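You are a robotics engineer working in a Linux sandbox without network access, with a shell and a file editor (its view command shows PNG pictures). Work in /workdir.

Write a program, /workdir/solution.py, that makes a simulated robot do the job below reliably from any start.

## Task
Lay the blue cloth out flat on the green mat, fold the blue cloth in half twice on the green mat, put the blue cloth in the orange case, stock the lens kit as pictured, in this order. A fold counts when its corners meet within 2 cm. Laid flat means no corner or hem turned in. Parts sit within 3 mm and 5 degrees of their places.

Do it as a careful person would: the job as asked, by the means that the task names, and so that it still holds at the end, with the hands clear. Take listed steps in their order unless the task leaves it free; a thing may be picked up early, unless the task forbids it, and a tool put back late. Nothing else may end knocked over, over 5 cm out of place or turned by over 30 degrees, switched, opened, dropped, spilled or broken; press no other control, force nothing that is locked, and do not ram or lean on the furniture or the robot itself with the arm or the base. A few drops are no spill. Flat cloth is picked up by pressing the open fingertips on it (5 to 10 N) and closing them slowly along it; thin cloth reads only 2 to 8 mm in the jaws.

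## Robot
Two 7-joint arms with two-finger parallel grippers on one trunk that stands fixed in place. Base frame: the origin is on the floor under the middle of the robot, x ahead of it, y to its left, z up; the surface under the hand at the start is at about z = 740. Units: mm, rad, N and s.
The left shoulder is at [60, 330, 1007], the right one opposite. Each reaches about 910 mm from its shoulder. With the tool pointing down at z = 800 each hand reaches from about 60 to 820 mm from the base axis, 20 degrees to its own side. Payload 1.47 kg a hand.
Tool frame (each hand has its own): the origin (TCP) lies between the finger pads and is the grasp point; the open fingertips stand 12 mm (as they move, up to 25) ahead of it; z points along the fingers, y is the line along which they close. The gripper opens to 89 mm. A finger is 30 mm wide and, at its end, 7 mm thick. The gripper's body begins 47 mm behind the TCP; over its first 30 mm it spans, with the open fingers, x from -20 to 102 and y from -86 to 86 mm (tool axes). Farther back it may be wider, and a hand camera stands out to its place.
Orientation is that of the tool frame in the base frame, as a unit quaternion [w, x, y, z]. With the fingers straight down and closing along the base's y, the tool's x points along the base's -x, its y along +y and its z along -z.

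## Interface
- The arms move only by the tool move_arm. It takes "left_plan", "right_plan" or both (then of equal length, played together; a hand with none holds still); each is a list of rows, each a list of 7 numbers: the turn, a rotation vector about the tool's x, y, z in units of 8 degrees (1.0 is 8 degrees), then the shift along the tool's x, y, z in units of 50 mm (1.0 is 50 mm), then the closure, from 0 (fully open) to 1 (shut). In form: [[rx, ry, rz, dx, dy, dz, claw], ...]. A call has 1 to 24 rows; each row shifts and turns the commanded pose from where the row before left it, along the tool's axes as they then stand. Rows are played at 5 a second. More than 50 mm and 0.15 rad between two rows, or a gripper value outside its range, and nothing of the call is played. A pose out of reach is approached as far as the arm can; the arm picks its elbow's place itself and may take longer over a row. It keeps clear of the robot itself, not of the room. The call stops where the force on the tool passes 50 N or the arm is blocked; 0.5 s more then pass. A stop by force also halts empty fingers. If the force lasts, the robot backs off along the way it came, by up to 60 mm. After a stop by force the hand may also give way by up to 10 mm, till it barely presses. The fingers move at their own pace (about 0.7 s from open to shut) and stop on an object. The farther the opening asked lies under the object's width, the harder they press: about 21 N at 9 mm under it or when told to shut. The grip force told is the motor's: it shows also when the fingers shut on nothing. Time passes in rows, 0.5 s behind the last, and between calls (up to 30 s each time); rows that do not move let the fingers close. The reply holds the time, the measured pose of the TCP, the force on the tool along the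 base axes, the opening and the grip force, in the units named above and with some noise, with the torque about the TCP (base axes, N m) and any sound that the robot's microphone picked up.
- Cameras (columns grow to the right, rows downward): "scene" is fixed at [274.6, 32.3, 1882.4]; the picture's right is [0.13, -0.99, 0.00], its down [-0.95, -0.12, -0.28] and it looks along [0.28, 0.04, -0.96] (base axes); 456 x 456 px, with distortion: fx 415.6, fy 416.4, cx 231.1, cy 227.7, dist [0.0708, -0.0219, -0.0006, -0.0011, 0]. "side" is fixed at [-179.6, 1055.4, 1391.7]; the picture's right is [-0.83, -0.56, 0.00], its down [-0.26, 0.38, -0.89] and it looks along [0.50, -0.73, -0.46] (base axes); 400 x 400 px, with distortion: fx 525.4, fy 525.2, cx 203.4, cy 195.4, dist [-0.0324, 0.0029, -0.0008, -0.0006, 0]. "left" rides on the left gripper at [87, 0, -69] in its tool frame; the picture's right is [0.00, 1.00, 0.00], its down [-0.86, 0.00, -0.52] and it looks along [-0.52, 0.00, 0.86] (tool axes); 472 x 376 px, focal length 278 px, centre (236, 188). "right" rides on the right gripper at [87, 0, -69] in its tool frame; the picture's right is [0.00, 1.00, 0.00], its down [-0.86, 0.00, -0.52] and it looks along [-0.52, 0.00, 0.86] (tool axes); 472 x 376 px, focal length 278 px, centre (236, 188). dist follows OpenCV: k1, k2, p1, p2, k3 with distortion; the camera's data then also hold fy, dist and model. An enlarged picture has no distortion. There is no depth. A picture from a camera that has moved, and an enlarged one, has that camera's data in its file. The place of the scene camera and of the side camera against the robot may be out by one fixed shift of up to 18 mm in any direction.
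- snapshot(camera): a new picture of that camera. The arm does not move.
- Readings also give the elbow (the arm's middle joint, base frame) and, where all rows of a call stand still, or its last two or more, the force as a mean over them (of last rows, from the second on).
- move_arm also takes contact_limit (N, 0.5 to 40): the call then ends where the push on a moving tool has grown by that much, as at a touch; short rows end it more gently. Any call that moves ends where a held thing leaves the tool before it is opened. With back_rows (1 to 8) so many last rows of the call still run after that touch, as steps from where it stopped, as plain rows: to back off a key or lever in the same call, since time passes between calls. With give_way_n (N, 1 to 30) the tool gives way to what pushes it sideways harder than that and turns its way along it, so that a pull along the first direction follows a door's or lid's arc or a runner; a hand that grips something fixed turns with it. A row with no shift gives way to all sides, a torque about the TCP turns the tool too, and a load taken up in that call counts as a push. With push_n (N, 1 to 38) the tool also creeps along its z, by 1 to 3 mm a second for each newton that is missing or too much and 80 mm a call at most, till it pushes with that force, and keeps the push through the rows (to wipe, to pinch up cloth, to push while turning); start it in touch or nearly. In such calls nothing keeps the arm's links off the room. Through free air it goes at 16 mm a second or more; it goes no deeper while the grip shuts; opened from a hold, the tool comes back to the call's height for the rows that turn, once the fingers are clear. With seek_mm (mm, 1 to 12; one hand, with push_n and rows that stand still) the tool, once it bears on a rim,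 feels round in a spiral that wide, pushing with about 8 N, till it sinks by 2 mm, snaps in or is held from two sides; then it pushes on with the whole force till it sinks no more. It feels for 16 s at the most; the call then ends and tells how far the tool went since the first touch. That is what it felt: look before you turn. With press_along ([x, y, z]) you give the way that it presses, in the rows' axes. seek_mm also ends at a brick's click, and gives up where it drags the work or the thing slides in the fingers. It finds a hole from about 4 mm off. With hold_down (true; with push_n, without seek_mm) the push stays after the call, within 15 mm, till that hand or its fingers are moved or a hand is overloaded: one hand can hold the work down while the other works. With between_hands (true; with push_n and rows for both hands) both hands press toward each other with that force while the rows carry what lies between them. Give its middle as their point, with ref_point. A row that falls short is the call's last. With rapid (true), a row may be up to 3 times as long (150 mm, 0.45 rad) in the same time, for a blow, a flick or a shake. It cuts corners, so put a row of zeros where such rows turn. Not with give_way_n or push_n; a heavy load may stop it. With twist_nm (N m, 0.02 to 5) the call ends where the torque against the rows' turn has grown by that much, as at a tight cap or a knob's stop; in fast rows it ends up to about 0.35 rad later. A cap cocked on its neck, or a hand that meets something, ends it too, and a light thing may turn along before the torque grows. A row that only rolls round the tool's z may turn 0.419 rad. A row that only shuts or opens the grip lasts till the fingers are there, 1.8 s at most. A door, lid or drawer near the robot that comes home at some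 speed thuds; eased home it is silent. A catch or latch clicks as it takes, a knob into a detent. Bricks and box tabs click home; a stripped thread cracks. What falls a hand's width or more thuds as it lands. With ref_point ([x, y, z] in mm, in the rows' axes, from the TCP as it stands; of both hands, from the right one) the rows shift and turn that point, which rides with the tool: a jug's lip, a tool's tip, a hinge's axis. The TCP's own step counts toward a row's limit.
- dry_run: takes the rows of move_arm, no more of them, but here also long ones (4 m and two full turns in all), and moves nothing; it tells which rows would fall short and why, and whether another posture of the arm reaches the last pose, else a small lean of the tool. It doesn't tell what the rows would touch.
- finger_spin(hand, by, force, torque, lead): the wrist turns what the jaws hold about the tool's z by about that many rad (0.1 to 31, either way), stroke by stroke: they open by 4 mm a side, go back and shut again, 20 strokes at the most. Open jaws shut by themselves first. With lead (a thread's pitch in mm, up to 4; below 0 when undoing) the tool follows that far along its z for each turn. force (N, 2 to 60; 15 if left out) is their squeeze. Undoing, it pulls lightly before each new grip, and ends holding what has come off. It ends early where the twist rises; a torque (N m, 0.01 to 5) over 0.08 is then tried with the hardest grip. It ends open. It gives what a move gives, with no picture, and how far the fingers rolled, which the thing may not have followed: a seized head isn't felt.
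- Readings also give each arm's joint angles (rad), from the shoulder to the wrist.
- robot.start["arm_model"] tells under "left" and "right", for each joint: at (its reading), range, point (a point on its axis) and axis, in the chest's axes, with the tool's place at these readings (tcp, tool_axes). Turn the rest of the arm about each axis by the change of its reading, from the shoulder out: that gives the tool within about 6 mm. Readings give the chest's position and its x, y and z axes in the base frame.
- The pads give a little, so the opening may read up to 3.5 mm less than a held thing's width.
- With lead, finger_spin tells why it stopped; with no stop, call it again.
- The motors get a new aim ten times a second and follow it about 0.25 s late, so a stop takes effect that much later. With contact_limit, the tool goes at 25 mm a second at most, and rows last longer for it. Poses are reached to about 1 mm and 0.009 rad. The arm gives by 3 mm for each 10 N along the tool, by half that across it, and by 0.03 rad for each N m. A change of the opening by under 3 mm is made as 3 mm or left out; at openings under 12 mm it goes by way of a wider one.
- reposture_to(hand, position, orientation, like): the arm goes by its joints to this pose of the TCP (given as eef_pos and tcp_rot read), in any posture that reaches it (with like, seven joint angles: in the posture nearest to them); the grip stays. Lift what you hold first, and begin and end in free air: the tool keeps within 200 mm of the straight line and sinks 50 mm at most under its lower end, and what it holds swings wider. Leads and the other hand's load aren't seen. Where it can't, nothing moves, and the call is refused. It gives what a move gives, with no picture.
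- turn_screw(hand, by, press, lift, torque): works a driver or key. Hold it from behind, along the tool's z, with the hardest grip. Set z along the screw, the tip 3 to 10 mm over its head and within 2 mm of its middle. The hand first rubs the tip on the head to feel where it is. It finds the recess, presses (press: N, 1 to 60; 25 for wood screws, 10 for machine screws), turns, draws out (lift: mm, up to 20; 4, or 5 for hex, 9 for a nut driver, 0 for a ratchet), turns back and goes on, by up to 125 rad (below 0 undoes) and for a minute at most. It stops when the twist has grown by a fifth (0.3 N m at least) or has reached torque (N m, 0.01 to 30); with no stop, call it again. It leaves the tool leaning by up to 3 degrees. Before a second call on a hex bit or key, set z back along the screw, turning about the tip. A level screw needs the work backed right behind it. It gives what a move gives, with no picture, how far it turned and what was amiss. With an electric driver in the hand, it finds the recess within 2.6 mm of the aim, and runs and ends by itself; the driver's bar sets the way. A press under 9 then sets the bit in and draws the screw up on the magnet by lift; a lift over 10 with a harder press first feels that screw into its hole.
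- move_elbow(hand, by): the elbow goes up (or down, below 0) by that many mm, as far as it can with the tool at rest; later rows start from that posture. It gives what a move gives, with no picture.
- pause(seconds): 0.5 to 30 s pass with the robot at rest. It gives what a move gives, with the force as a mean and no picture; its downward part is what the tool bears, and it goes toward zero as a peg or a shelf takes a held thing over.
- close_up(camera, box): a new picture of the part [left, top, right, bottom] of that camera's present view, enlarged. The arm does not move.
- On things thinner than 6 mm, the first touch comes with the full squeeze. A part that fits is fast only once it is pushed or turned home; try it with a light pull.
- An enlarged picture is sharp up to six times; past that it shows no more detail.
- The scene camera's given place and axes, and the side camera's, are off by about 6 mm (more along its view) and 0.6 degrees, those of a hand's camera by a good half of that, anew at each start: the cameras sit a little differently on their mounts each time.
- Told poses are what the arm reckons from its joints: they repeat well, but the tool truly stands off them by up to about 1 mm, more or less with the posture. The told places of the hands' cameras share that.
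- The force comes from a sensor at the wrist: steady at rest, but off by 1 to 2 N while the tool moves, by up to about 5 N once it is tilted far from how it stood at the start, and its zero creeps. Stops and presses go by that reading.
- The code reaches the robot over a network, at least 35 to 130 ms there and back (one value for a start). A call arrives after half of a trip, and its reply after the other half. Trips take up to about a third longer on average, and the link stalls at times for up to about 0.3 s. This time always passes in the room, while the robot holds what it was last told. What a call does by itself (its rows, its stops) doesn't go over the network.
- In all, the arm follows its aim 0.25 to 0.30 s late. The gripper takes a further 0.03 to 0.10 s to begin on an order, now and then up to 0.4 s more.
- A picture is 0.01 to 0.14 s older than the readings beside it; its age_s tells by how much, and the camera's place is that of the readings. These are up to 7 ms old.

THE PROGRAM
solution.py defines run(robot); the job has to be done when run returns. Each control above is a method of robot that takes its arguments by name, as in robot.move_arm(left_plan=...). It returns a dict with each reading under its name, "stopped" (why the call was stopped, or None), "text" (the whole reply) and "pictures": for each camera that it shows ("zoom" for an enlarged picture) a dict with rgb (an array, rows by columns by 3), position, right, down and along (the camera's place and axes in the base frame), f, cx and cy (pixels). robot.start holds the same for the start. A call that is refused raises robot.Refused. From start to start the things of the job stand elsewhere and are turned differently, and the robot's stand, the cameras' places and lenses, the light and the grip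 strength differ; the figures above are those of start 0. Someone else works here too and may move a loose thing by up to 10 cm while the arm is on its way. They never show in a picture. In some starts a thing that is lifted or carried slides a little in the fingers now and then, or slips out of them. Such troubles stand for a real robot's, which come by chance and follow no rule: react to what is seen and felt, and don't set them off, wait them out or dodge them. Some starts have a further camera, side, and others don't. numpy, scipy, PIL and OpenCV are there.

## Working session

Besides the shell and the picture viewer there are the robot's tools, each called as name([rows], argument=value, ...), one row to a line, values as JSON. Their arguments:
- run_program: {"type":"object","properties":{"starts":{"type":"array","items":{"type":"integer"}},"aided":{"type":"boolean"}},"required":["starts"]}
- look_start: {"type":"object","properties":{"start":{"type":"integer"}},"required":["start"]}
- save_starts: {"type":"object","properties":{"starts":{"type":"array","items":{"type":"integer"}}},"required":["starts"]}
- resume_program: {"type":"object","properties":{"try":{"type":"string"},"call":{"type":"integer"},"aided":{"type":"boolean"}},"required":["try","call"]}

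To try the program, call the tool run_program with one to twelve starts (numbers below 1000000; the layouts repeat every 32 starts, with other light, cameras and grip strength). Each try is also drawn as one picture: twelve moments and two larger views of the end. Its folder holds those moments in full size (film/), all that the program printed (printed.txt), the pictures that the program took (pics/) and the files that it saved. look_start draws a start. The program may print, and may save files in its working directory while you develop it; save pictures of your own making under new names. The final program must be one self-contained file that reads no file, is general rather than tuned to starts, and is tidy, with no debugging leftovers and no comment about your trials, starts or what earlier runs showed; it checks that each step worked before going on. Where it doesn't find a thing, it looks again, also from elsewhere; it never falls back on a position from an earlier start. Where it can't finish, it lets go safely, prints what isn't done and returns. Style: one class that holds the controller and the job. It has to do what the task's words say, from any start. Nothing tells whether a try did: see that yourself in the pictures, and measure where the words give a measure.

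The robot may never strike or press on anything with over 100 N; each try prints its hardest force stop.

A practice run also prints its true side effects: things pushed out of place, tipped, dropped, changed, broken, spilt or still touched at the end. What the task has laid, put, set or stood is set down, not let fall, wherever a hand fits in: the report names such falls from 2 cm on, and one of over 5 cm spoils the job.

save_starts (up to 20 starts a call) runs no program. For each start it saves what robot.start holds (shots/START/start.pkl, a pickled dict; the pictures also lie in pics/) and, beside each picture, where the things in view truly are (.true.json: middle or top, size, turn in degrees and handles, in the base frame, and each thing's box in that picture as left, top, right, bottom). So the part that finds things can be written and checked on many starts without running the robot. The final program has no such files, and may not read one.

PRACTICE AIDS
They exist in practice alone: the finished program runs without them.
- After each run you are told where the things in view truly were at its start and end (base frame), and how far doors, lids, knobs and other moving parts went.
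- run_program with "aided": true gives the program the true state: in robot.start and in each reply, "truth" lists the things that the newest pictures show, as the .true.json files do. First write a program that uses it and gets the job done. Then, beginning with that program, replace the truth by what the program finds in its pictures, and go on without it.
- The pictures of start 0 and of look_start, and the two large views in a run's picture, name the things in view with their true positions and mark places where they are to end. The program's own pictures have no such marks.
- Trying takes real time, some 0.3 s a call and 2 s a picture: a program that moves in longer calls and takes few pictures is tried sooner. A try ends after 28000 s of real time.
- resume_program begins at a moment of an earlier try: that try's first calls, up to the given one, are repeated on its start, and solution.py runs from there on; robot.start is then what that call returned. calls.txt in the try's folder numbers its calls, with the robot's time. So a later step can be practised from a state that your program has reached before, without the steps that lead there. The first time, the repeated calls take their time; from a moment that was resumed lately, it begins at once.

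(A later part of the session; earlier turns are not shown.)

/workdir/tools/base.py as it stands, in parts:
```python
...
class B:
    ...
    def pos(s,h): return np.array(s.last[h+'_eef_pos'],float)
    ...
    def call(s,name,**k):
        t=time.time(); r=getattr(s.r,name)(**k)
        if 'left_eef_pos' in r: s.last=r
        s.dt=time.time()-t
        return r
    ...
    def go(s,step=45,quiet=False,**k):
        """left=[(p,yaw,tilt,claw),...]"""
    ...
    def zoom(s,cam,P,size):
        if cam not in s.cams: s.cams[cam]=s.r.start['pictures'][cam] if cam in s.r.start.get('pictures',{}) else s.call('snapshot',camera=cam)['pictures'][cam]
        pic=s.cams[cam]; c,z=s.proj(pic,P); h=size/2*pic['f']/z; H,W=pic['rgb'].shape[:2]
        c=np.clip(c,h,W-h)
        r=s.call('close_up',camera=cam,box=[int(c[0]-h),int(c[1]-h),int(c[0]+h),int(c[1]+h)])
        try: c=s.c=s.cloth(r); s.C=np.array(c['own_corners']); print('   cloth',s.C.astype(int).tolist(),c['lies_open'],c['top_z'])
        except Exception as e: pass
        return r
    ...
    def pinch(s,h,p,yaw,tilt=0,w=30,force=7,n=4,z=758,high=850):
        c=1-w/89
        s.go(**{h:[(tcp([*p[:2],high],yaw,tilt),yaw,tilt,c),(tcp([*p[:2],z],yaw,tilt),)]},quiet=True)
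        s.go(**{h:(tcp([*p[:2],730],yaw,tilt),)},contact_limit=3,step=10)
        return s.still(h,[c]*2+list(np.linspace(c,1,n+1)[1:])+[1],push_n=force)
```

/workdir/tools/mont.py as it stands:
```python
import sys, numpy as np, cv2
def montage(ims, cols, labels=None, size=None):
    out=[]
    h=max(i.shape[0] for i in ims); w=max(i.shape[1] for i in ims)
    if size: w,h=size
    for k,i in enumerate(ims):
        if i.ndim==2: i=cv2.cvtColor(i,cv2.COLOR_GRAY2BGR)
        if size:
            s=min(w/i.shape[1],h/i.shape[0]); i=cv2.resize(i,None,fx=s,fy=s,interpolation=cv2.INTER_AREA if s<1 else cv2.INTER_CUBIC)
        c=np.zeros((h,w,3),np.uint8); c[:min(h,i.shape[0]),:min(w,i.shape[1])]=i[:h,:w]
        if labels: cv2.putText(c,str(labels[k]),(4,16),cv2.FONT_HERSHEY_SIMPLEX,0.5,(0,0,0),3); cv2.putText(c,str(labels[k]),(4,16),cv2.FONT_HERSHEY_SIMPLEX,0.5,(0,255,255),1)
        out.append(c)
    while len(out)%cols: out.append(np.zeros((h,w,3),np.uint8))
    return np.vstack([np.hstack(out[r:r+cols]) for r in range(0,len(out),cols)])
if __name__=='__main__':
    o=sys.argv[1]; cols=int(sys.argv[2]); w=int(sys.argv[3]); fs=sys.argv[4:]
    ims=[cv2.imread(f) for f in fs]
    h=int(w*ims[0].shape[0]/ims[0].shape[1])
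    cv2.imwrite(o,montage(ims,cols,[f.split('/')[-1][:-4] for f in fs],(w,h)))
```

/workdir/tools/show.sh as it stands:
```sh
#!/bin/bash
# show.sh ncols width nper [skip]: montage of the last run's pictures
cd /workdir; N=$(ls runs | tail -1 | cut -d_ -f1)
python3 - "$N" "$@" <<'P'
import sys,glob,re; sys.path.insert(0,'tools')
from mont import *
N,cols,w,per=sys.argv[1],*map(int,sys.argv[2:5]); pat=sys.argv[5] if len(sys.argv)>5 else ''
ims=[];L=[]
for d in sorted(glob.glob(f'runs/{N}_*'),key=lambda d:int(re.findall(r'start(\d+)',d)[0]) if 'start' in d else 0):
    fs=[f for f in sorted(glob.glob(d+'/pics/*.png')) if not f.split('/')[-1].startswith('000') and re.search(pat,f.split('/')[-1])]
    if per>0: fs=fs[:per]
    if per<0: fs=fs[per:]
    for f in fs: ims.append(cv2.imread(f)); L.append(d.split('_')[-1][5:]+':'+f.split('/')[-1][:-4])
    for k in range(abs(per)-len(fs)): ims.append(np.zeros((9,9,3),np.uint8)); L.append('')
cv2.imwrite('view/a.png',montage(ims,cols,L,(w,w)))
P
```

run_program(starts=[0,1,2,3,4,5,6,7,8,9,10,11], aided=true)

```text
start 0: the program ran to its end; ended at 35 s after 14 calls; force stops 0; side effects: lk cloth is still touched; picture: runs/007_start0/film.png
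truly, at the start (base frame, mm): blue cloth middle [642.0, 220.0, 762.0], its own corners [[654.0, 307.0, 742.0], [592.0, 231.0, 741.0], [580.0, 141.0, 741.0], [684.0, 220.0, 741.0]], 19% lying open; green mat top [675.0, 55.0, 740.0], turned 90.0 degrees; orange case top [632.0, -132.0, 744.0], turned 87.0 degrees; lens kit case middle [629.0, -170.0, 754.0], turned -93.0 degrees; lens fluid bottle middle [407.0, -216.0, 778.0], turned -12.0 degrees; swab tube middle [437.0, -364.0, 781.0], turned 64.0 degrees; tissue pot middle [460.0, -151.0, 763.0], turned -72.0 degrees; pen torch middle [444.0, -263.0, 772.0], turned -169.0 degrees; pocket microscope middle [520.0, -369.0, 764.0], turned -96.0 degrees; leaflet middle [883.0, -145.0, 873.0], turned -87.0 degrees; guide frame middle [585.0, -670.0, 745.0], turned -94.0 degrees
truly, at the end (base frame, mm): blue cloth middle [519.0, 413.0, 756.0], its own corners [[485.0, 232.0, 741.0], [559.0, 366.0, 768.0], [559.0, 545.0, 808.0], [569.0, 327.0, 758.0]], 41% lying open; green mat top [675.0, 55.0, 740.0], turned 90.0 degrees; orange case top [632.0, -132.0, 744.0], turned 87.0 degrees; lens kit case middle [629.0, -170.0, 754.0], turned -93.0 degrees; lens fluid bottle middle [407.0, -216.0, 778.0], turned -12.0 degrees; swab tube middle [437.0, -364.0, 781.0], turned 64.0 degrees; tissue pot middle [460.0, -151.0, 763.0], turned -72.0 degrees; pen torch middle [444.0, -263.0, 772.0], turned -169.0 degrees; pocket microscope middle [520.0, -369.0, 764.0], turned -96.0 degrees; burnt lens middle [735.0, 690.0, 755.0], turned 90.0 degrees; lens coaster middle [735.0, 690.0, 743.0], turned -90.0 degrees
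3.8 3.1141855716705322 [0.01, -0.302, -0.01, 2.026, -0.002, 1.414, 0.002]
7.6 2.787844181060791 [0.002, -0.302, 0.0, 2.026, -0.003, 1.415, 0.002]
   cloth [[654, 307, 742], [592, 231, 741], [580, 141, 741], [684, 220, 741]] 0.19 797.0
corner 2 [580. 141. 741.] -38 w,dep,rot,n,f 60 35 0 10 7
go 3 t=13.1 r=8 stopped in row 3 (left hand): the force on the tool changed by as much l e[ 1.  -0.3 10. ] 0.2 F[0.2, -0.1, 1.6] w60.1
still t=22.7 r=42 None [604.6, 169.0, 767.1] [1.4, 1.9, 7.3] w 6.5 3.4 
go 3 t=24.8 r=8  l e[-1.1  0.3 -4.3] 0.5 F[0.1, 0.1, -0.2] w1.6
go 11 t=28.5 r=13  l e[-0.2 -0.5  0.3] 0.4 F[0.3, 0.2, 0.0] w1.6
go 19 t=35.3 r=13  l e[-1.9  1.1  1.2] 0.2 F[0.3, 0.2, -0.1] w1.6
   cloth [[485, 232, 741], [559, 366, 768], [559, 545, 808], [569, 327, 758]] 0.41 815.0

start 1: the program ran to its end; ended at 18 s after 10 calls; force stops 0; side effects: none; picture: runs/007_start1/film.png
truly, at the start (base frame, mm): blue cloth middle [667.0, 159.0, 758.0], its own corners [[616.0, 245.0, 743.0], [616.0, 148.0, 741.0], [625.0, 71.0, 741.0], [737.0, 159.0, 741.0]], 23% lying open; green mat top [725.0, 55.0, 740.0], turned 90.0 degrees; orange case top [689.0, -176.0, 744.0], turned 11.0 degrees; lens kit case middle [652.0, -183.0, 754.0], turned -169.0 degrees; lens fluid bottle middle [456.0, -77.0, 778.0], turned 133.0 degrees; swab tube middle [435.0, -222.0, 781.0], turned -139.0 degrees; tissue pot middle [466.0, -377.0, 763.0], turned -12.0 degrees; pen torch middle [570.0, -372.0, 772.0], turned -39.0 degrees; pocket microscope middle [450.0, -284.0, 764.0], turned 52.0 degrees
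truly, at the end (base frame, mm): blue cloth middle [667.0, 159.0, 758.0], its own corners [[616.0, 245.0, 743.0], [618.0, 142.0, 741.0], [615.0, 81.0, 741.0], [737.0, 159.0, 741.0]], 22% lying open; green mat top [725.0, 55.0, 740.0], turned 90.0 degrees; orange case top [689.0, -176.0, 744.0], turned 11.0 degrees; lens kit case middle [652.0, -183.0, 754.0], turned -169.0 degrees; lens fluid bottle middle [456.0, -77.0, 778.0], turned 133.0 degrees; swab tube middle [435.0, -222.0, 781.0], turned -139.0 degrees; tissue pot middle [466.0, -377.0, 763.0], turned -12.0 degrees; pen torch middle [570.0, -372.0, 772.0], turned -39.0 degrees; pocket microscope middle [450.0, -284.0, 764.0], turned 52.0 degrees; leaflet middle [929.0, -151.0, 873.0], turned -91.0 degrees
3.5 2.732311964035034 [0.031, -0.295, -0.026, 2.018, -0.007, 1.422, 0.007]
7.1 2.933230400085449 [0.003, -0.3, -0.002, 2.025, -0.002, 1.415, 0.003]
   cloth [[616, 245, 743], [616, 148, 741], [625, 71, 741], [737, 159, 741]] 0.23 796.0
corner 2 [625.  71. 741.] 64 w,dep,rot,n,f 60 35 90 10 7
go 3 t=13.4 r=3 stopped in row 3 (left hand): the force on the tool changed by as much l e[0.4 0.6 6.9] 0.2 F[0.3, -0.2, 0.7] w60.1
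still t=15.6 r=6 stopped in row 5 (left hand): the held thing left the tool; the commanded pose is now the measured one [643.8, 101.2, 764.0] [-0.5, 0.5, 2.9] w 42.1 0.0 
go 3 t=18.3 r=4  l e[-0.8  0.6 -3. ] 0.5 F[0.3, -0.3, 0.2] w0.0

start 2: the program ran to its end; ended at 32 s after 14 calls; force stops 0; side effects: lk cloth is still touched; picture: runs/007_start2/film.png
truly, at the start (base frame, mm): blue cloth middle [650.0, 222.0, 756.0], its own corners [[658.0, 323.0, 746.0], [609.0, 248.0, 745.0], [552.0, 143.0, 741.0], [714.0, 196.0, 741.0]], 26% lying open; green mat top [725.0, 55.0, 740.0], turned 90.0 degrees; orange case top [708.0, -130.0, 744.0], turned 85.0 degrees; lens kit case middle [705.0, -169.0, 754.0], turned -95.0 degrees; lens fluid bottle middle [546.0, -146.0, 778.0], turned -130.0 degrees; swab tube middle [529.0, -282.0, 781.0], turned -174.0 degrees; tissue pot middle [451.0, -170.0, 763.0], turned -98.0 degrees; pen torch middle [557.0, 79.0, 772.0], turned 45.0 degrees; pocket microscope middle [477.0, 42.0, 764.0], turned -80.0 degrees
truly, at the end (base frame, mm): blue cloth middle [560.0, 451.0, 758.0], its own corners [[583.0, 266.0, 741.0], [571.0, 397.0, 762.0], [546.0, 569.0, 792.0], [577.0, 377.0, 746.0]], 37% lying open; green mat top [725.0, 55.0, 740.0], turned 90.0 degrees; orange case top [708.0, -130.0, 744.0], turned 85.0 degrees; lens kit case middle [705.0, -169.0, 754.0], turned -95.0 degrees; lens fluid bottle middle [546.0, -146.0, 778.0], turned -130.0 degrees; swab tube middle [529.0, -282.0, 781.0], turned -174.0 degrees; tissue pot middle [451.0, -170.0, 763.0], turned -98.0 degrees; pen torch middle [557.0, 79.0, 772.0], turned 45.0 degrees; pocket microscope middle [477.0, 42.0, 764.0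], turned -80.0 degrees; burnt lens middle [785.0, 690.0, 755.0], turned 90.0 degrees; lens coaster middle [785.0, 690.0, 743.0], turned -90.0 degrees; lens barrel middle [775.0, 860.0, 827.0], turned -90.0 degrees; scribing head middle [775.0, 860.0, 766.0], turned -90.0 degrees
3.6 2.5711209774017334 [0.007, -0.3, -0.003, 2.025, -0.002, 1.415, 0.002]
7.1 2.5744597911834717 [-0.002, -0.3, 0.002, 2.023, -0.002, 1.417, -0.002]
   cloth [[658, 323, 746], [609, 248, 745], [552, 143, 741], [714, 196, 741]] 0.26 801.0
corner 2 [552. 143. 741.] -51 w,dep,rot,n,f 89 50 0 14 7
go 3 t=12.4 r=4  l e[-0.1  0.1  0.9] 0.1 F[-0.6, 0.2, 1.9] w88.7
still t=21.4 r=33 None [592.8, 175.4, 766.6] [-0.3, 1.9, 8.2] w 6.8 2.8 
go 3 t=22.9 r=5  l e[-1.9 -0.1 -4. ] 0.4 F[0.0, 0.1, 0.1] w2.0
go 11 t=25.8 r=8  l e[ 0.3 -1.2 -0.5] 0.4 F[0.1, 0.5, -0.4] w2.0
go 19 t=31.8 r=12  l e[-0.4  0.2 -0.5] 0.7 F[0.1, 0.1, -0.1] w2.0
   cloth [[583, 266, 741], [571, 397, 762], [546, 569, 792], [577, 377, 746]] 0.37 828.0

start 3: the program ran to its end; ended at 36 s after 14 calls; force stops 0; side effects: lk cloth is still touched; picture: runs/007_start3/film.png
truly, at the start (base frame, mm): blue cloth middle [603.0, 183.0, 760.0], its own corners [[572.0, 281.0, 741.0], [543.0, 202.0, 748.0], [561.0, 60.0, 741.0], [706.0, 171.0, 741.0]], 28% lying open; green mat top [675.0, 5.0, 740.0], turned 90.0 degrees; orange case top [629.0, -233.0, 744.0], turned -76.0 degrees; lens kit case middle [620.0, -196.0, 754.0], turned 104.0 degrees; lens fluid bottle middle [422.0, -195.0, 778.0], turned -108.0 degrees; swab tube middle [456.0, -56.0, 781.0], turned 177.0 degrees; tissue pot middle [485.0, -434.0, 763.0], turned 15.0 degrees; pen torch middle [434.0, -254.0, 772.0], turned -166.0 degrees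; pocket microscope middle [389.0, -382.0, 764.0], turned 64.0 degrees; leaflet middle [871.0, -247.0, 873.0], turned -88.0 degrees
truly, at the end (base frame, mm): blue cloth middle [516.0, 409.0, 771.0], its own corners [[466.0, 248.0, 742.0], [530.0, 370.0, 741.0], [532.0, 565.0, 790.0], [498.0, 479.0, 744.0]], 26% lying open; green mat top [675.0, 5.0, 740.0], turned 90.0 degrees; orange case top [629.0, -233.0, 744.0], turned -76.0 degrees; lens kit case middle [620.0, -196.0, 754.0], turned 104.0 degrees; lens fluid bottle middle [422.0, -195.0, 778.0], turned -108.0 degrees; swab tube middle [456.0, -56.0, 781.0], turned 177.0 degrees; tissue pot middle [485.0, -434.0, 763.0], turned 15.0 degrees; pen torch middle [434.0, -254.0, 772.0], turned -166.0 degrees; pocket microscope middle [389.0, -382.0, 764.0], turned 64.0 degrees; burnt lens middle [735.0, 640.0, 755.0], turned 90.0 degrees; lens coaster middle [735.0, 640.0, 743.0], turned -90.0 degrees; lens barrel middle [725.0, 810.0, 827.0], turned -90.0 degrees; scribing head middle [725.0, 810.0, 766.0], turned -90.0 degrees
3.8 2.446657419204712 [0.03, -0.302, -0.028, 2.025, -0.005, 1.415, 0.005]
7.3 2.329514980316162 [0.0, -0.3, 0.0, 2.025, 0.003, 1.415, 0.0]
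   cloth [[572, 281, 741], [543, 202, 748], [561, 60, 741], [706, 171, 741]] 0.28 806.0
corner 2 [561.  60. 741.] -109 w,dep,rot,n,f 89 45 90 14 7
go 3 t=13.8 r=3 stopped in row 3 (left hand): the force on the tool changed by as much l e[-0.6  0.2  7.2] 0.0 F[-0.2, 0.4, -0.5] w88.8
still t=24.8 r=31 None [578.7, 101.1, 766.3] [1.8, -1.3, 6.3] w 5.0 5.8 
go 3 t=26.0 r=4  l e[-1.7  1.6 -5.8] 1.0 F[-0.1, 0.5, -0.3] w2.3
go 15 t=29.6 r=10  l e[-1.   0.1 -0.2] 0.4 F[0.2, -0.1, -0.5] w2.3
go 19 t=35.5 r=13  l e[1.1 1.8 1.8] 0.3 F[0.1, -0.3, -0.2] w2.3
   cloth [[466, 248, 742], [530, 370, 741], [532, 565, 790], [498, 479, 744]] 0.26 824.0

start 4: the program ran to its end; ended at 27 s after 14 calls; force stops 0; side effects: lk cloth is still touched; picture: runs/007_start4/film.png
truly, at the start (base frame, mm): blue cloth middle [691.0, 106.0, 760.0], its own corners [[667.0, 211.0, 745.0], [649.0, 127.0, 741.0], [657.0, 1.0, 741.0], [754.0, 132.0, 741.0]], 22% lying open; green mat top [725.0, 5.0, 740.0], turned 90.0 degrees; orange case top [677.0, -203.0, 744.0], turned 83.0 degrees; lens kit case middle [673.0, -241.0, 754.0], turned -97.0 degrees; lens fluid bottle middle [636.0, -12.0, 778.0], turned -131.0 degrees; swab tube middle [482.0, -136.0, 781.0], turned 146.0 degrees; tissue pot middle [485.0, -227.0, 763.0], turned -95.0 degrees; pen torch middle [436.0, -50.0, 772.0], turned -126.0 degrees; pocket microscope middle [591.0, -435.0, 764.0], turned -172.0 degrees
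truly, at the end (base frame, mm): blue cloth middle [555.0, 390.0, 756.0], its own corners [[559.0, 233.0, 745.0], [504.0, 302.0, 757.0], [547.0, 523.0, 791.0], [602.0, 327.0, 743.0]], 33% lying open; green mat top [725.0, 5.0, 740.0], turned 90.0 degrees; orange case top [677.0, -203.0, 744.0], turned 83.0 degrees; lens kit case middle [673.0, -241.0, 754.0], turned -97.0 degrees; lens fluid bottle middle [630.0, -16.0, 778.0], turned -133.0 degrees; swab tube middle [482.0, -136.0, 781.0], turned 146.0 degrees; tissue pot middle [485.0, -227.0, 763.0], turned -95.0 degrees; pen torch middle [436.0, -50.0, 772.0], turned -126.0 degrees; pocket microscope middle [591.0, -435.0, 764.0], turned -172.0 degrees; burnt lens middle [785.0, 640.0, 755.0], turned 90.0 degrees; lens coaster middle [785.0, 640.0, 743.0], turned -90.0 degrees; lens barrel middle [775.0, 810.0, 827.0], turned -90.0 degrees; scribing head middle [775.0, 810.0, 766.0], turned -90.0 degrees
3.7 2.648221731185913 [0.003, -0.3, -0.005, 2.025, 0.0, 1.417, 0.003]
7.2 2.0654921531677246 [0.0, -0.302, 0.002, 2.026, -0.002, 1.414, 0.003]
   cloth [[667, 211, 745], [649, 127, 741], [657, 1, 741], [754, 132, 741]] 0.22 800.0
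corner 2 [657.   1. 741.] -18 w,dep,rot,n,f 45 28 0 10 7
go 3 t=12.8 r=3 stopped in row 3 (left hand): the force on the tool changed by as much l e[-0.4  0.6 10. ] 0.4 F[0.2, 0.0, 0.9] w45.2
still t=16.8 r=12 None [666.8, 28.1, 766.6] [1.1, 1.0, 5.9] w 6.4 16.1 
go 3 t=18.2 r=4  l e[-2.  -0.7 -5.4] 0.5 F[0.1, -0.1, 0.3] w2.0
go 12 t=21.2 r=10  l e[-1.4 -1.   0. ] 0.5 F[0.2, 0.3, -0.3] w2.0
go 19 t=27.1 r=11  l e[-1.1  0.8  0.7] 0.2 F[0.0, -0.4, 0.3] w2.0
   cloth [[559, 233, 745], [504, 302, 757], [547, 523, 791], [602, 327, 743]] 0.33 813.0

start 5: the program ran to its end; ended at 35 s after 14 calls; force stops 0; side effects: lk cloth is still touched; picture: runs/007_start5/film.png
truly, at the start (base frame, mm): blue cloth middle [560.0, 102.0, 763.0], its own corners [[509.0, 191.0, 744.0], [515.0, 95.0, 740.0], [576.0, -18.0, 741.0], [629.0, 146.0, 740.0]], 26% lying open; green mat top [625.0, 5.0, 740.0], turned 90.0 degrees; orange case top [594.0, -306.0, 744.0], turned 81.0 degrees; lens kit case middle [588.0, -344.0, 754.0], turned -99.0 degrees; lens fluid bottle middle [379.0, -378.0, 778.0], turned -163.0 degrees; swab tube middle [401.0, -202.0, 781.0], turned -69.0 degrees; tissue pot middle [550.0, -80.0, 763.0], turned 4.0 degrees; pen torch middle [362.0, -118.0, 772.0], turned -86.0 degrees; pocket microscope middle [414.0, -442.0, 764.0], turned 95.0 degrees
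truly, at the end (base frame, mm): blue cloth middle [499.0, 355.0, 760.0], its own corners [[446.0, 174.0, 745.0], [559.0, 295.0, 741.0], [542.0, 543.0, 804.0], [536.0, 341.0, 745.0]], 34% lying open; green mat top [625.0, 5.0, 740.0], turned 90.0 degrees; orange case top [594.0, -306.0, 744.0], turned 81.0 degrees; lens kit case middle [588.0, -344.0, 754.0], turned -99.0 degrees; lens fluid bottle middle [379.0, -378.0, 778.0], turned -163.0 degrees; swab tube middle [401.0, -202.0, 781.0], turned -69.0 degrees; tissue pot middle [550.0, -80.0, 763.0], turned 4.0 degrees; pen torch middle [362.0, -118.0, 772.0], turned -86.0 degrees; pocket microscope middle [414.0, -442.0, 764.0], turned 95.0 degrees; burnt lens middle [685.0, 640.0, 755.0], turned 90.0 degrees; lens coaster middle [685.0, 640.0, 743.0], turned -90.0 degrees; lens barrel middle [675.0, 810.0, 827.0], turned -90.0 degrees; scribing head middle [675.0, 810.0, 766.0], turned -90.0 degrees; leaflet middle [869.0, 810.0, 883.0], turned -90.0 degrees
3.8 2.3244664669036865 [0.0, -0.3, -0.002, 2.025, 0.002, 1.414, -0.005]
7.3 2.326925039291382 [0.005, -0.298, -0.003, 2.023, -0.003, 1.419, 0.005]
   cloth [[509, 191, 744], [515, 95, 740], [576, -18, 741], [629, 146, 740]] 0.26 812.0
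corner 2 [576. -18. 741.] -82 w,dep,rot,n,f 45 28 90 10 7
go 3 t=14.8 r=2 stopped in row 3 (left hand): the force on the tool changed by as much l e[ 0.2 -0.1  9.8] 0.4 F[-0.2, 0.1, 0.7] w45.2
still t=24.7 r=20 None [575.6, 9.4, 765.6] [2.7, 0.3, 7.2] w 2.9 5.6 
go 3 t=26.0 r=4  l e[-2.5  0.2 -6.1] 0.8 F[0.4, 0.3, -1.0] w2.3
go 12 t=29.2 r=10  l e[ 0.2  0.9 -0.1] 0.2 F[0.0, 0.3, -0.6] w2.3
go 19 t=35.2 r=15  l e[ 2.8 -0.5  0.1] 0.6 F[0.6, 0.2, -0.5] w2.3
   cloth [[446, 174, 745], [559, 295, 741], [542, 543, 804], [536, 341, 745]] 0.33 822.0

start 6: the program ran to its end; ended at 35 s after 14 calls; force stops 0; side effects: lk cloth is still touched; picture: runs/007_start6/film.png
truly, at the start (base frame, mm): blue cloth middle [643.0, 160.0, 762.0], its own corners [[657.0, 243.0, 746.0], [606.0, 171.0, 741.0], [593.0, 72.0, 741.0], [700.0, 153.0, 743.0]], 21% lying open; green mat top [725.0, 5.0, 740.0], turned 90.0 degrees; orange case top [700.0, -164.0, 744.0], turned 95.0 degrees; lens kit case middle [703.0, -202.0, 754.0], turned -85.0 degrees; lens fluid bottle middle [510.0, -47.0, 778.0], turned 46.0 degrees; swab tube middle [488.0, -206.0, 781.0], turned -158.0 degrees; tissue pot middle [439.0, 11.0, 763.0], turned -132.0 degrees; pen torch middle [438.0, -407.0, 772.0], turned 84.0 degrees; pocket microscope middle [523.0, -356.0, 764.0], turned 171.0 degrees
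truly, at the end (base frame, mm): blue cloth middle [554.0, 391.0, 758.0], its own corners [[585.0, 252.0, 741.0], [543.0, 317.0, 746.0], [543.0, 513.0, 791.0], [535.0, 309.0, 743.0]], 26% lying open; green mat top [725.0, 5.0, 740.0], turned 90.0 degrees; orange case top [700.0, -164.0, 744.0], turned 95.0 degrees; lens kit case middle [703.0, -202.0, 754.0], turned -85.0 degrees; lens fluid bottle middle [510.0, -47.0, 778.0], turned 46.0 degrees; swab tube middle [488.0, -206.0, 781.0], turned -158.0 degrees; tissue pot middle [439.0, 11.0, 763.0], turned -132.0 degrees; pen torch middle [438.0, -407.0, 772.0], turned 84.0 degrees; pocket microscope middle [523.0, -356.0, 764.0], turned 171.0 degrees; burnt lens middle [785.0, 640.0, 755.0], turned 90.0 degrees; lens coaster middle [785.0, 640.0, 743.0], turned -90.0 degrees; lens barrel middle [775.0, 810.0, 827.0], turned -90.0 degrees; scribing head middle [775.0, 810.0, 766.0], turned -90.0 degrees
3.6 2.2267348766326904 [0.031, -0.297, -0.028, 2.021, -0.005, 1.422, 0.009]
7.2 2.4395856857299805 [0.009, -0.298, -0.007, 2.025, -0.003, 1.417, 0.002]
   cloth [[657, 243, 746], [606, 171, 741], [593, 72, 741], [700, 153, 743]] 0.21 816.0
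corner 2 [593.  72. 741.] -30 w,dep,rot,n,f 45 28 0 10 10
go 3 t=13.0 r=6 stopped in row 3 (left hand): the force on the tool changed by as much l e[ 0.5 -0.2 10.9] 0.1 F[0.1, -0.2, 1.3] w45.2
still t=22.9 r=24 None [609.7, 96.6, 765.7] [0.3, 1.6, 9.8] w 2.7 4.0 
go 3 t=24.3 r=5  l e[-2.3 -0.5 -8.1] 0.8 F[0.0, 0.3, -0.5] w2.3
go 12 t=27.4 r=9  l e[-0.2  0.7  0.3] 0.3 F[0.0, 0.3, -0.4] w2.3
go 19 t=34.4 r=16  l e[-0.9 -1.9 -0.4] 0.2 F[-0.1, 0.3, 0.0] w2.3
   cloth [[585, 252, 741], [543, 317, 746], [543, 513, 791], [535, 309, 743]] 0.26 817.0

start 7: the program ran to its end; ended at 33 s after 14 calls; force stops 0; side effects: lk cloth is still touched; picture: runs/007_start7/film.png
truly, at the start (base frame, mm): blue cloth middle [741.0, 313.0, 760.0], its own corners [[676.0, 399.0, 741.0], [698.0, 289.0, 741.0], [721.0, 180.0, 741.0], [765.0, 347.0, 741.0]], 24% lying open; green mat top [775.0, 105.0, 740.0], turned 90.0 degrees; orange case top [735.0, -340.0, 744.0], turned -94.0 degrees; lens kit case middle [738.0, -301.0, 754.0], turned 86.0 degrees; lens fluid bottle middle [572.0, -157.0, 778.0], turned -170.0 degrees; swab tube middle [508.0, -32.0, 781.0], turned -102.0 degrees; tissue pot middle [720.0, -107.0, 763.0], turned 33.0 degrees; pen torch middle [496.0, -235.0, 772.0], turned -123.0 degrees; pocket microscope middle [548.0, -332.0, 764.0], turned 32.0 degrees; guide frame middle [685.0, -620.0, 745.0], turned -94.0 degrees
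truly, at the end (base frame, mm): blue cloth middle [569.0, 503.0, 757.0], its own corners [[616.0, 332.0, 741.0], [502.0, 434.0, 744.0], [551.0, 615.0, 800.0], [491.0, 452.0, 750.0]], 39% lying open; green mat top [775.0, 105.0, 740.0], turned 90.0 degrees; orange case top [735.0, -340.0, 744.0], turned -94.0 degrees; lens kit case middle [738.0, -301.0, 754.0], turned 86.0 degrees; lens fluid bottle middle [572.0, -157.0, 778.0], turned -170.0 degrees; swab tube middle [508.0, -32.0, 781.0], turned -102.0 degrees; tissue pot middle [720.0, -107.0, 763.0], turned 33.0 degrees; pen torch middle [496.0, -235.0, 772.0], turned -123.0 degrees; pocket microscope middle [548.0, -332.0, 764.0], turned 32.0 degrees; burnt lens middle [835.0, 740.0, 755.0], turned 90.0 degrees; lens coaster middle [835.0, 740.0, 743.0], turned -90.0 degrees
3.9 2.661574602127075 [0.009, -0.302, -0.009, 2.026, 0.002, 1.417, -0.003]
7.3 2.6363508701324463 [-0.012, -0.305, 0.012, 2.028, 0.0, 1.412, 0.0]
   cloth [[676, 399, 741], [698, 289, 741], [721, 180, 741], [765, 347, 741]] 0.24 804.0
corner 2 [721. 180. 741.] -9 w,dep,rot,n,f 45 28 0 10 5
go 3 t=13.8 r=4 stopped in row 3 (left hand): the force on the tool changed by as much l e[ 1.1 -0.6 11.1] 0.2 F[0.6, 0.0, 1.1] w44.8
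still t=22.0 r=24 None [727.0, 208.6, 766.9] [-1.5, 1.6, 5.7] w 2.1 8.5 
go 3 t=23.4 r=4  l e[-1.2 -1.4 -4.3] 0.3 F[0.3, 0.1, -0.2] w2.1
go 12 t=27.3 r=13  l e[ 0.6  0.2 -1.2] 0.4 F[-0.1, -0.1, 0.1] w2.1
go 19 t=33.3 r=13  l e[-2.8  0.7  1.5] 0.2 F[0.4, -0.3, 0.6] w2.1
   cloth [[616, 332, 741], [502, 434, 744], [551, 615, 800], [491, 452, 749]] 0.39 818.0

start 8: the program ran to its end; ended at 31 s after 14 calls; force stops 0; side effects: lk cloth is still touched; picture: runs/007_start8/film.png
truly, at the start (base frame, mm): blue cloth middle [614.0, 302.0, 763.0], its own corners [[580.0, 386.0, 746.0], [586.0, 288.0, 741.0], [628.0, 192.0, 741.0], [672.0, 336.0, 742.0]], 20% lying open; green mat top [675.0, 105.0, 740.0], turned 90.0 degrees; orange case top [621.0, -122.0, 744.0], turned 14.0 degrees; lens kit case middle [584.0, -131.0, 754.0], turned -166.0 degrees; lens fluid bottle middle [507.0, 131.0, 778.0], turned 107.0 degrees; swab tube middle [502.0, -338.0, 781.0], turned 110.0 degrees; tissue pot middle [665.0, 73.0, 763.0], turned 145.0 degrees; pen torch middle [391.0, -272.0, 772.0], turned 51.0 degrees; pocket microscope middle [564.0, 107.0, 764.0], turned 151.0 degrees
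truly, at the end (base frame, mm): blue cloth middle [560.0, 484.0, 755.0], its own corners [[547.0, 311.0, 741.0], [542.0, 400.0, 756.0], [540.0, 626.0, 818.0], [563.0, 507.0, 741.0]], 32% lying open; green mat top [675.0, 105.0, 740.0], turned 90.0 degrees; orange case top [621.0, -122.0, 744.0], turned 14.0 degrees; lens kit case middle [584.0, -131.0, 754.0], turned -166.0 degrees; lens fluid bottle middle [507.0, 131.0, 778.0], turned 107.0 degrees; swab tube middle [502.0, -338.0, 781.0], turned 110.0 degrees; tissue pot middle [665.0, 73.0, 763.0], turned 145.0 degrees; pen torch middle [391.0, -272.0, 772.0], turned 51.0 degrees; pocket microscope middle [564.0, 107.0, 764.0], turned 151.0 degrees; burnt lens middle [735.0, 740.0, 755.0], turned 90.0 degrees; lens coaster middle [735.0, 740.0, 743.0], turned -90.0 degrees; lens barrel middle [725.0, 910.0, 827.0], turned -90.0 degrees; scribing head middle [725.0, 910.0, 766.0], turned -90.0 degrees
3.8 2.4671807289123535 [0.045, -0.304, -0.038, 2.03, -0.01, 1.412, 0.014]
7.4 2.462761163711548 [0.0, -0.302, 0.002, 2.025, 0.0, 1.415, -0.002]
   cloth [[580, 386, 746], [586, 288, 741], [628, 192, 741], [672, 336, 742]] 0.2 805.0
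corner 2 [628. 192. 741.] 7 w,dep,rot,n,f 60 20 0 10 7
go 3 t=13.8 r=5 stopped in row 3 (left hand): the force on the tool changed by as much l e[0.  0.3 6.9] 0.4 F[0.4, -0.3, 0.8] w60.0
still t=19.1 r=13 None [627.6, 212.5, 765.7] [-0.2, 1.4, 7.2] w 1.6 27.3 
go 3 t=21.2 r=6  l e[-1.2 -1.2 -5.5] 0.7 F[0.3, 0.2, 0.0] w1.6
go 12 t=25.1 r=11  l e[-1.6  2.5 -0.1] 0.6 F[0.4, -0.4, -0.4] w1.6
go 19 t=31.2 r=14  l e[0.4 0.4 1.2] 0.3 F[0.1, -0.7, -0.1] w1.6
   cloth [[547, 311, 741], [542, 400, 756], [540, 626, 818], [563, 507, 741]] 0.32 828.0

start 9: the program ran to its end; ended at 28 s after 14 calls; force stops 0; side effects: lk cloth is still touched; picture: runs/007_start9/film.png
truly, at the start (base frame, mm): blue cloth middle [635.0, 169.0, 757.0], its own corners [[588.0, 265.0, 742.0], [580.0, 172.0, 741.0], [577.0, 62.0, 741.0], [697.0, 166.0, 740.0]], 24% lying open; green mat top [725.0, 5.0, 740.0], turned 90.0 degrees; orange case top [697.0, -146.0, 744.0], turned 96.0 degrees; lens kit case middle [701.0, -185.0, 754.0], turned -84.0 degrees; lens fluid bottle middle [544.0, -12.0, 778.0], turned 73.0 degrees; swab tube middle [525.0, -76.0, 781.0], turned 57.0 degrees; tissue pot middle [625.0, -418.0, 763.0], turned -173.0 degrees; pen torch middle [444.0, -449.0, 772.0], turned 167.0 degrees; pocket microscope middle [474.0, -143.0, 764.0], turned -146.0 degrees
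truly, at the end (base frame, mm): blue cloth middle [541.0, 428.0, 760.0], its own corners [[528.0, 248.0, 741.0], [602.0, 375.0, 741.0], [541.0, 493.0, 807.0], [609.0, 387.0, 745.0]], 38% lying open; green mat top [725.0, 5.0, 740.0], turned 90.0 degrees; orange case top [697.0, -146.0, 744.0], turned 96.0 degrees; lens kit case middle [701.0, -185.0, 754.0], turned -84.0 degrees; lens fluid bottle middle [544.0, -12.0, 778.0], turned 73.0 degrees; swab tube middle [525.0, -76.0, 781.0], turned 57.0 degrees; tissue pot middle [625.0, -418.0, 763.0], turned -173.0 degrees; pen torch middle [444.0, -449.0, 772.0], turned 167.0 degrees; pocket microscope middle [474.0, -143.0, 764.0], turned -146.0 degrees; burnt lens middle [785.0, 640.0, 755.0], turned 90.0 degrees; lens coaster middle [785.0, 640.0, 743.0], turned -90.0 degrees; lens barrel middle [775.0, 810.0, 827.0], turned -90.0 degrees; scribing head middle [775.0, 810.0, 766.0], turned -90.0 degrees
3.7 2.4801278114318848 [0.024, -0.302, -0.021, 2.025, -0.003, 1.417, 0.002]
7.2 2.870899200439453 [0.016, -0.297, -0.016, 2.019, -0.002, 1.422, 0.002]
   cloth [[588, 265, 742], [580, 172, 741], [577, 62, 741], [697, 166, 740]] 0.24 789.0
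corner 2 [577.  62. 741.] 17 w,dep,rot,n,f 60 35 45 10 7
go 3 t=12.7 r=3 stopped in row 3 (left hand): the force on the tool changed by as much l e[ 0.4 -0.5  7.8] 0.2 F[-0.1, 0.2, 1.1] w60.0
still t=17.9 r=11 None [596.1, 92.3, 765.8] [0.6, 0.1, 6.5] w 2.0 27.2 
go 3 t=19.3 r=4  l e[-1.9 -0.4 -4.3] 0.7 F[0.0, 0.3, 0.1] w2.0
go 11 t=22.1 r=9  l e[-0.1 -0.9 -0.1] 0.3 F[0.4, 0.4, -0.1] w2.0
go 19 t=28.1 r=12  l e[ 1.4 -1.1 -0.3] 0.3 F[0.3, 0.0, 0.1] w2.0
   cloth [[528, 248, 741], [602, 375, 741], [541, 493, 807], [609, 387, 745]] 0.38 826.0

start 10: the program ran to its end; ended at 17 s after 10 calls; force stops 0; side effects: none; picture: runs/007_start10/film.png
truly, at the start (base frame, mm): blue cloth middle [644.0, 365.0, 760.0], its own corners [[626.0, 452.0, 743.0], [592.0, 360.0, 742.0], [576.0, 297.0, 741.0], [697.0, 345.0, 741.0]], 21% lying open; green mat top [675.0, 155.0, 740.0], turned 90.0 degrees; orange case top [606.0, -228.0, 744.0], turned -110.0 degrees; lens kit case middle [619.0, -192.0, 754.0], turned 70.0 degrees; lens fluid bottle middle [477.0, 29.0, 778.0], turned -90.0 degrees; swab tube middle [584.0, 174.0, 781.0], turned -170.0 degrees; tissue pot middle [447.0, 108.0, 763.0], turned -30.0 degrees; pen torch middle [422.0, -111.0, 772.0], turned 33.0 degrees; pocket microscope middle [427.0, -30.0, 764.0], turned -100.0 degrees
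truly, at the end (base frame, mm): blue cloth middle [643.0, 359.0, 756.0], its own corners [[629.0, 451.0, 744.0], [592.0, 361.0, 741.0], [571.0, 268.0, 741.0], [697.0, 345.0, 741.0]], 24% lying open; green mat top [675.0, 155.0, 740.0], turned 90.0 degrees; orange case top [606.0, -228.0, 744.0], turned -110.0 degrees; lens kit case middle [619.0, -192.0, 754.0], turned 70.0 degrees; lens fluid bottle middle [477.0, 29.0, 778.0], turned -90.0 degrees; swab tube middle [584.0, 174.0, 781.0], turned -170.0 degrees; tissue pot middle [447.0, 108.0, 763.0], turned -30.0 degrees; pen torch middle [422.0, -111.0, 772.0], turned 33.0 degrees; pocket microscope middle [427.0, -30.0, 764.0], turned -100.0 degrees; guide frame middle [585.0, -570.0, 745.0], turned -94.0 degrees; leaflet middle [882.0, -33.0, 873.0], turned -89.0 degrees
3.9 2.3226401805877686 [0.049, -0.298, -0.042, 2.021, -0.012, 1.419, 0.01]
7.5 2.354590892791748 [0.007, -0.3, -0.003, 2.025, -0.003, 1.415, 0.005]
   cloth [[626, 452, 743], [592, 360, 742], [576, 297, 741], [697, 345, 741]] 0.21 802.0
corner 2 [576. 297. 741.] -45 w,dep,rot,n,f 45 28 0 2 7
go 3 t=12.5 r=4 stopped in row 3 (left hand): the force on the tool changed by as much l e[-0.1 -0.2 12.2] 0.0 F[0.1, -0.3, 1.5] w45.4
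still t=15.4 r=8 None [598.0, 317.8, 766.5] [0.5, 1.0, 6.4] w 0.0 22.3 
go 3 t=16.8 r=4  l e[-1.4 -0.7 -5.9] 0.5 F[-0.1, 0.1, -0.2] w0.0

start 11: the program ran to its end; ended at 29 s after 14 calls; force stops 0; side effects: lk cloth is still touched; picture: runs/007_start11/film.png
truly, at the start (base frame, mm): blue cloth middle [685.0, 277.0, 762.0], its own corners [[654.0, 384.0, 745.0], [633.0, 294.0, 740.0], [643.0, 172.0, 741.0], [775.0, 247.0, 741.0]], 23% lying open; green mat top [725.0, 105.0, 740.0], turned 90.0 degrees; orange case top [714.0, -154.0, 744.0], turned 83.0 degrees; lens kit case middle [710.0, -193.0, 754.0], turned -97.0 degrees; lens fluid bottle middle [534.0, -318.0, 778.0], turned 31.0 degrees; swab tube middle [557.0, -11.0, 781.0], turned 142.0 degrees; tissue pot middle [480.0, 35.0, 763.0], turned 155.0 degrees; pen torch middle [458.0, -221.0, 772.0], turned 36.0 degrees; pocket microscope middle [467.0, -59.0, 764.0], turned -133.0 degrees
truly, at the end (base frame, mm): blue cloth middle [522.0, 494.0, 757.0], its own corners [[482.0, 306.0, 741.0], [537.0, 429.0, 757.0], [548.0, 624.0, 793.0], [604.0, 454.0, 750.0]], 41% lying open; green mat top [725.0, 105.0, 740.0], turned 90.0 degrees; orange case top [714.0, -154.0, 744.0], turned 83.0 degrees; lens kit case middle [710.0, -193.0, 754.0], turned -97.0 degrees; lens fluid bottle middle [534.0, -318.0, 778.0], turned 31.0 degrees; swab tube middle [557.0, -11.0, 781.0], turned 142.0 degrees; tissue pot middle [480.0, 35.0, 763.0], turned 155.0 degrees; pen torch middle [458.0, -221.0, 772.0], turned 36.0 degrees; pocket microscope middle [467.0, -59.0, 764.0], turned -133.0 degrees; burnt lens middle [785.0, 740.0, 755.0], turned 90.0 degrees; lens coaster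 middle [785.0, 740.0, 743.0], turned -90.0 degrees; lens barrel middle [775.0, 910.0, 827.0], turned -90.0 degrees; scribing head middle [775.0, 910.0, 766.0], turned -90.0 degrees
3.7 2.087028980255127 [0.01, -0.302, -0.007, 2.026, -0.005, 1.415, 0.002]
7.3 2.165099620819092 [0.002, -0.3, -0.002, 2.023, -0.002, 1.417, 0.003]
   cloth [[654, 384, 745], [633, 294, 740], [643, 172, 741], [775, 247, 741]] 0.23 811.0
corner 2 [643. 172. 741.] -22 w,dep,rot,n,f 60 35 0 2 7
go 3 t=13.4 r=4 stopped in row 3 (left hand): the force on the tool changed by as much l e[-0.1  0.7  8.8] 0.2 F[0.0, 0.1, 1.0] w60.0
still t=16.8 r=9 None [658.3, 205.3, 766.2] [-1.0, 0.8, 8.4] w 1.9 21.8 
go 3 t=19.0 r=5  l e[-2.  -0.7 -7.1] 0.5 F[0.1, 0.2, -0.2] w1.9
go 12 t=22.2 r=13  l e[-0.2  1.9  0.9] 0.5 F[-0.4, 0.3, -0.4] w1.9
go 19 t=28.4 r=16  l e[-0.6  0.7 -0.1] 0.4 F[-0.1, 0.0, -0.4] w1.9
   cloth [[482, 306, 741], [537, 429, 757], [548, 624, 794], [605, 454, 750]] 0.41 819.0
```

```bash
cd /workdir; tools/show.sh 8 240 4
```

```text
(no output)
```

View /workdir/view/a.png

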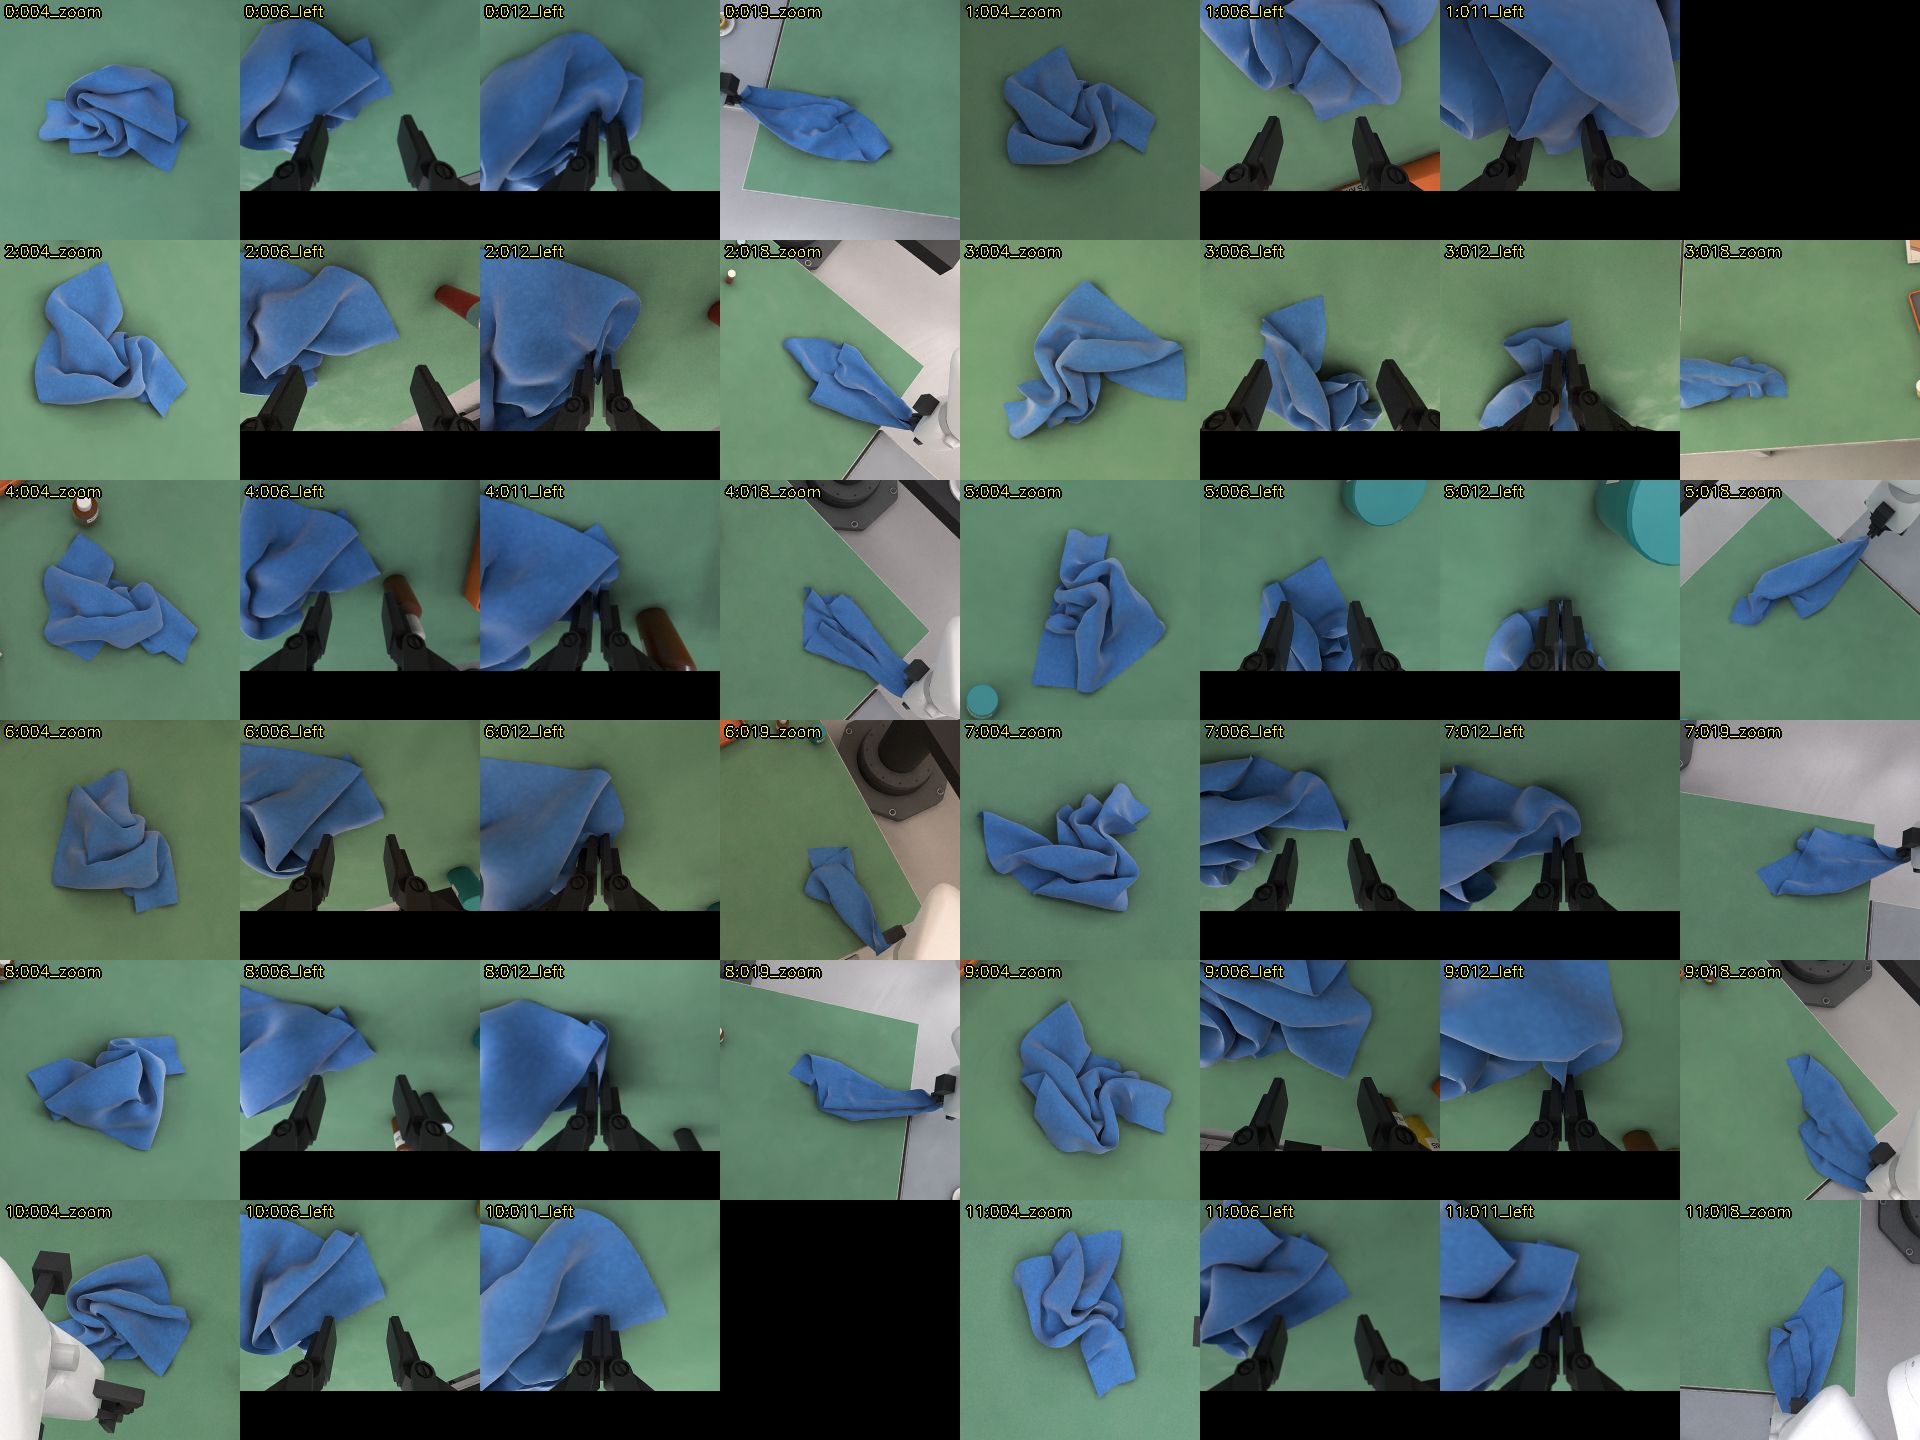

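```bash
cd /workdir; cat > exp.py <<'E'
def run(robot):
    b=B(robot); b.zoom('scene',[550,350,740],500)
    C=b.C; print(C)
    p=C[3,:2]+np.array([-18,12])
    b.go(right=([450,0,1000],45,30))
    r=b.pinch('right',p,50,36,50,7,8)
    b.call('snapshot',camera='right')
    b.go(left=[([540,520,900],60,0),([520,440,1090],0,20)],right=[([560,310,880],45,36),([520,220,1090],20,30)],step=30)
    b.go(left=[([520,540,1090],)],step=10,contact_limit=3)
    print(b.pos('left'),b.pos('right'))
    b.zoom('side',[520,330,950],550)
    b.zoom('scene',[520,330,950],550)
E
cat tools/base.py exp.py > solution.py; tail -3 runs/007_start4/calls.txt
```

```text
12 22.7 s pause
13 27.1 s move_arm
14 27.2 s close_up
```

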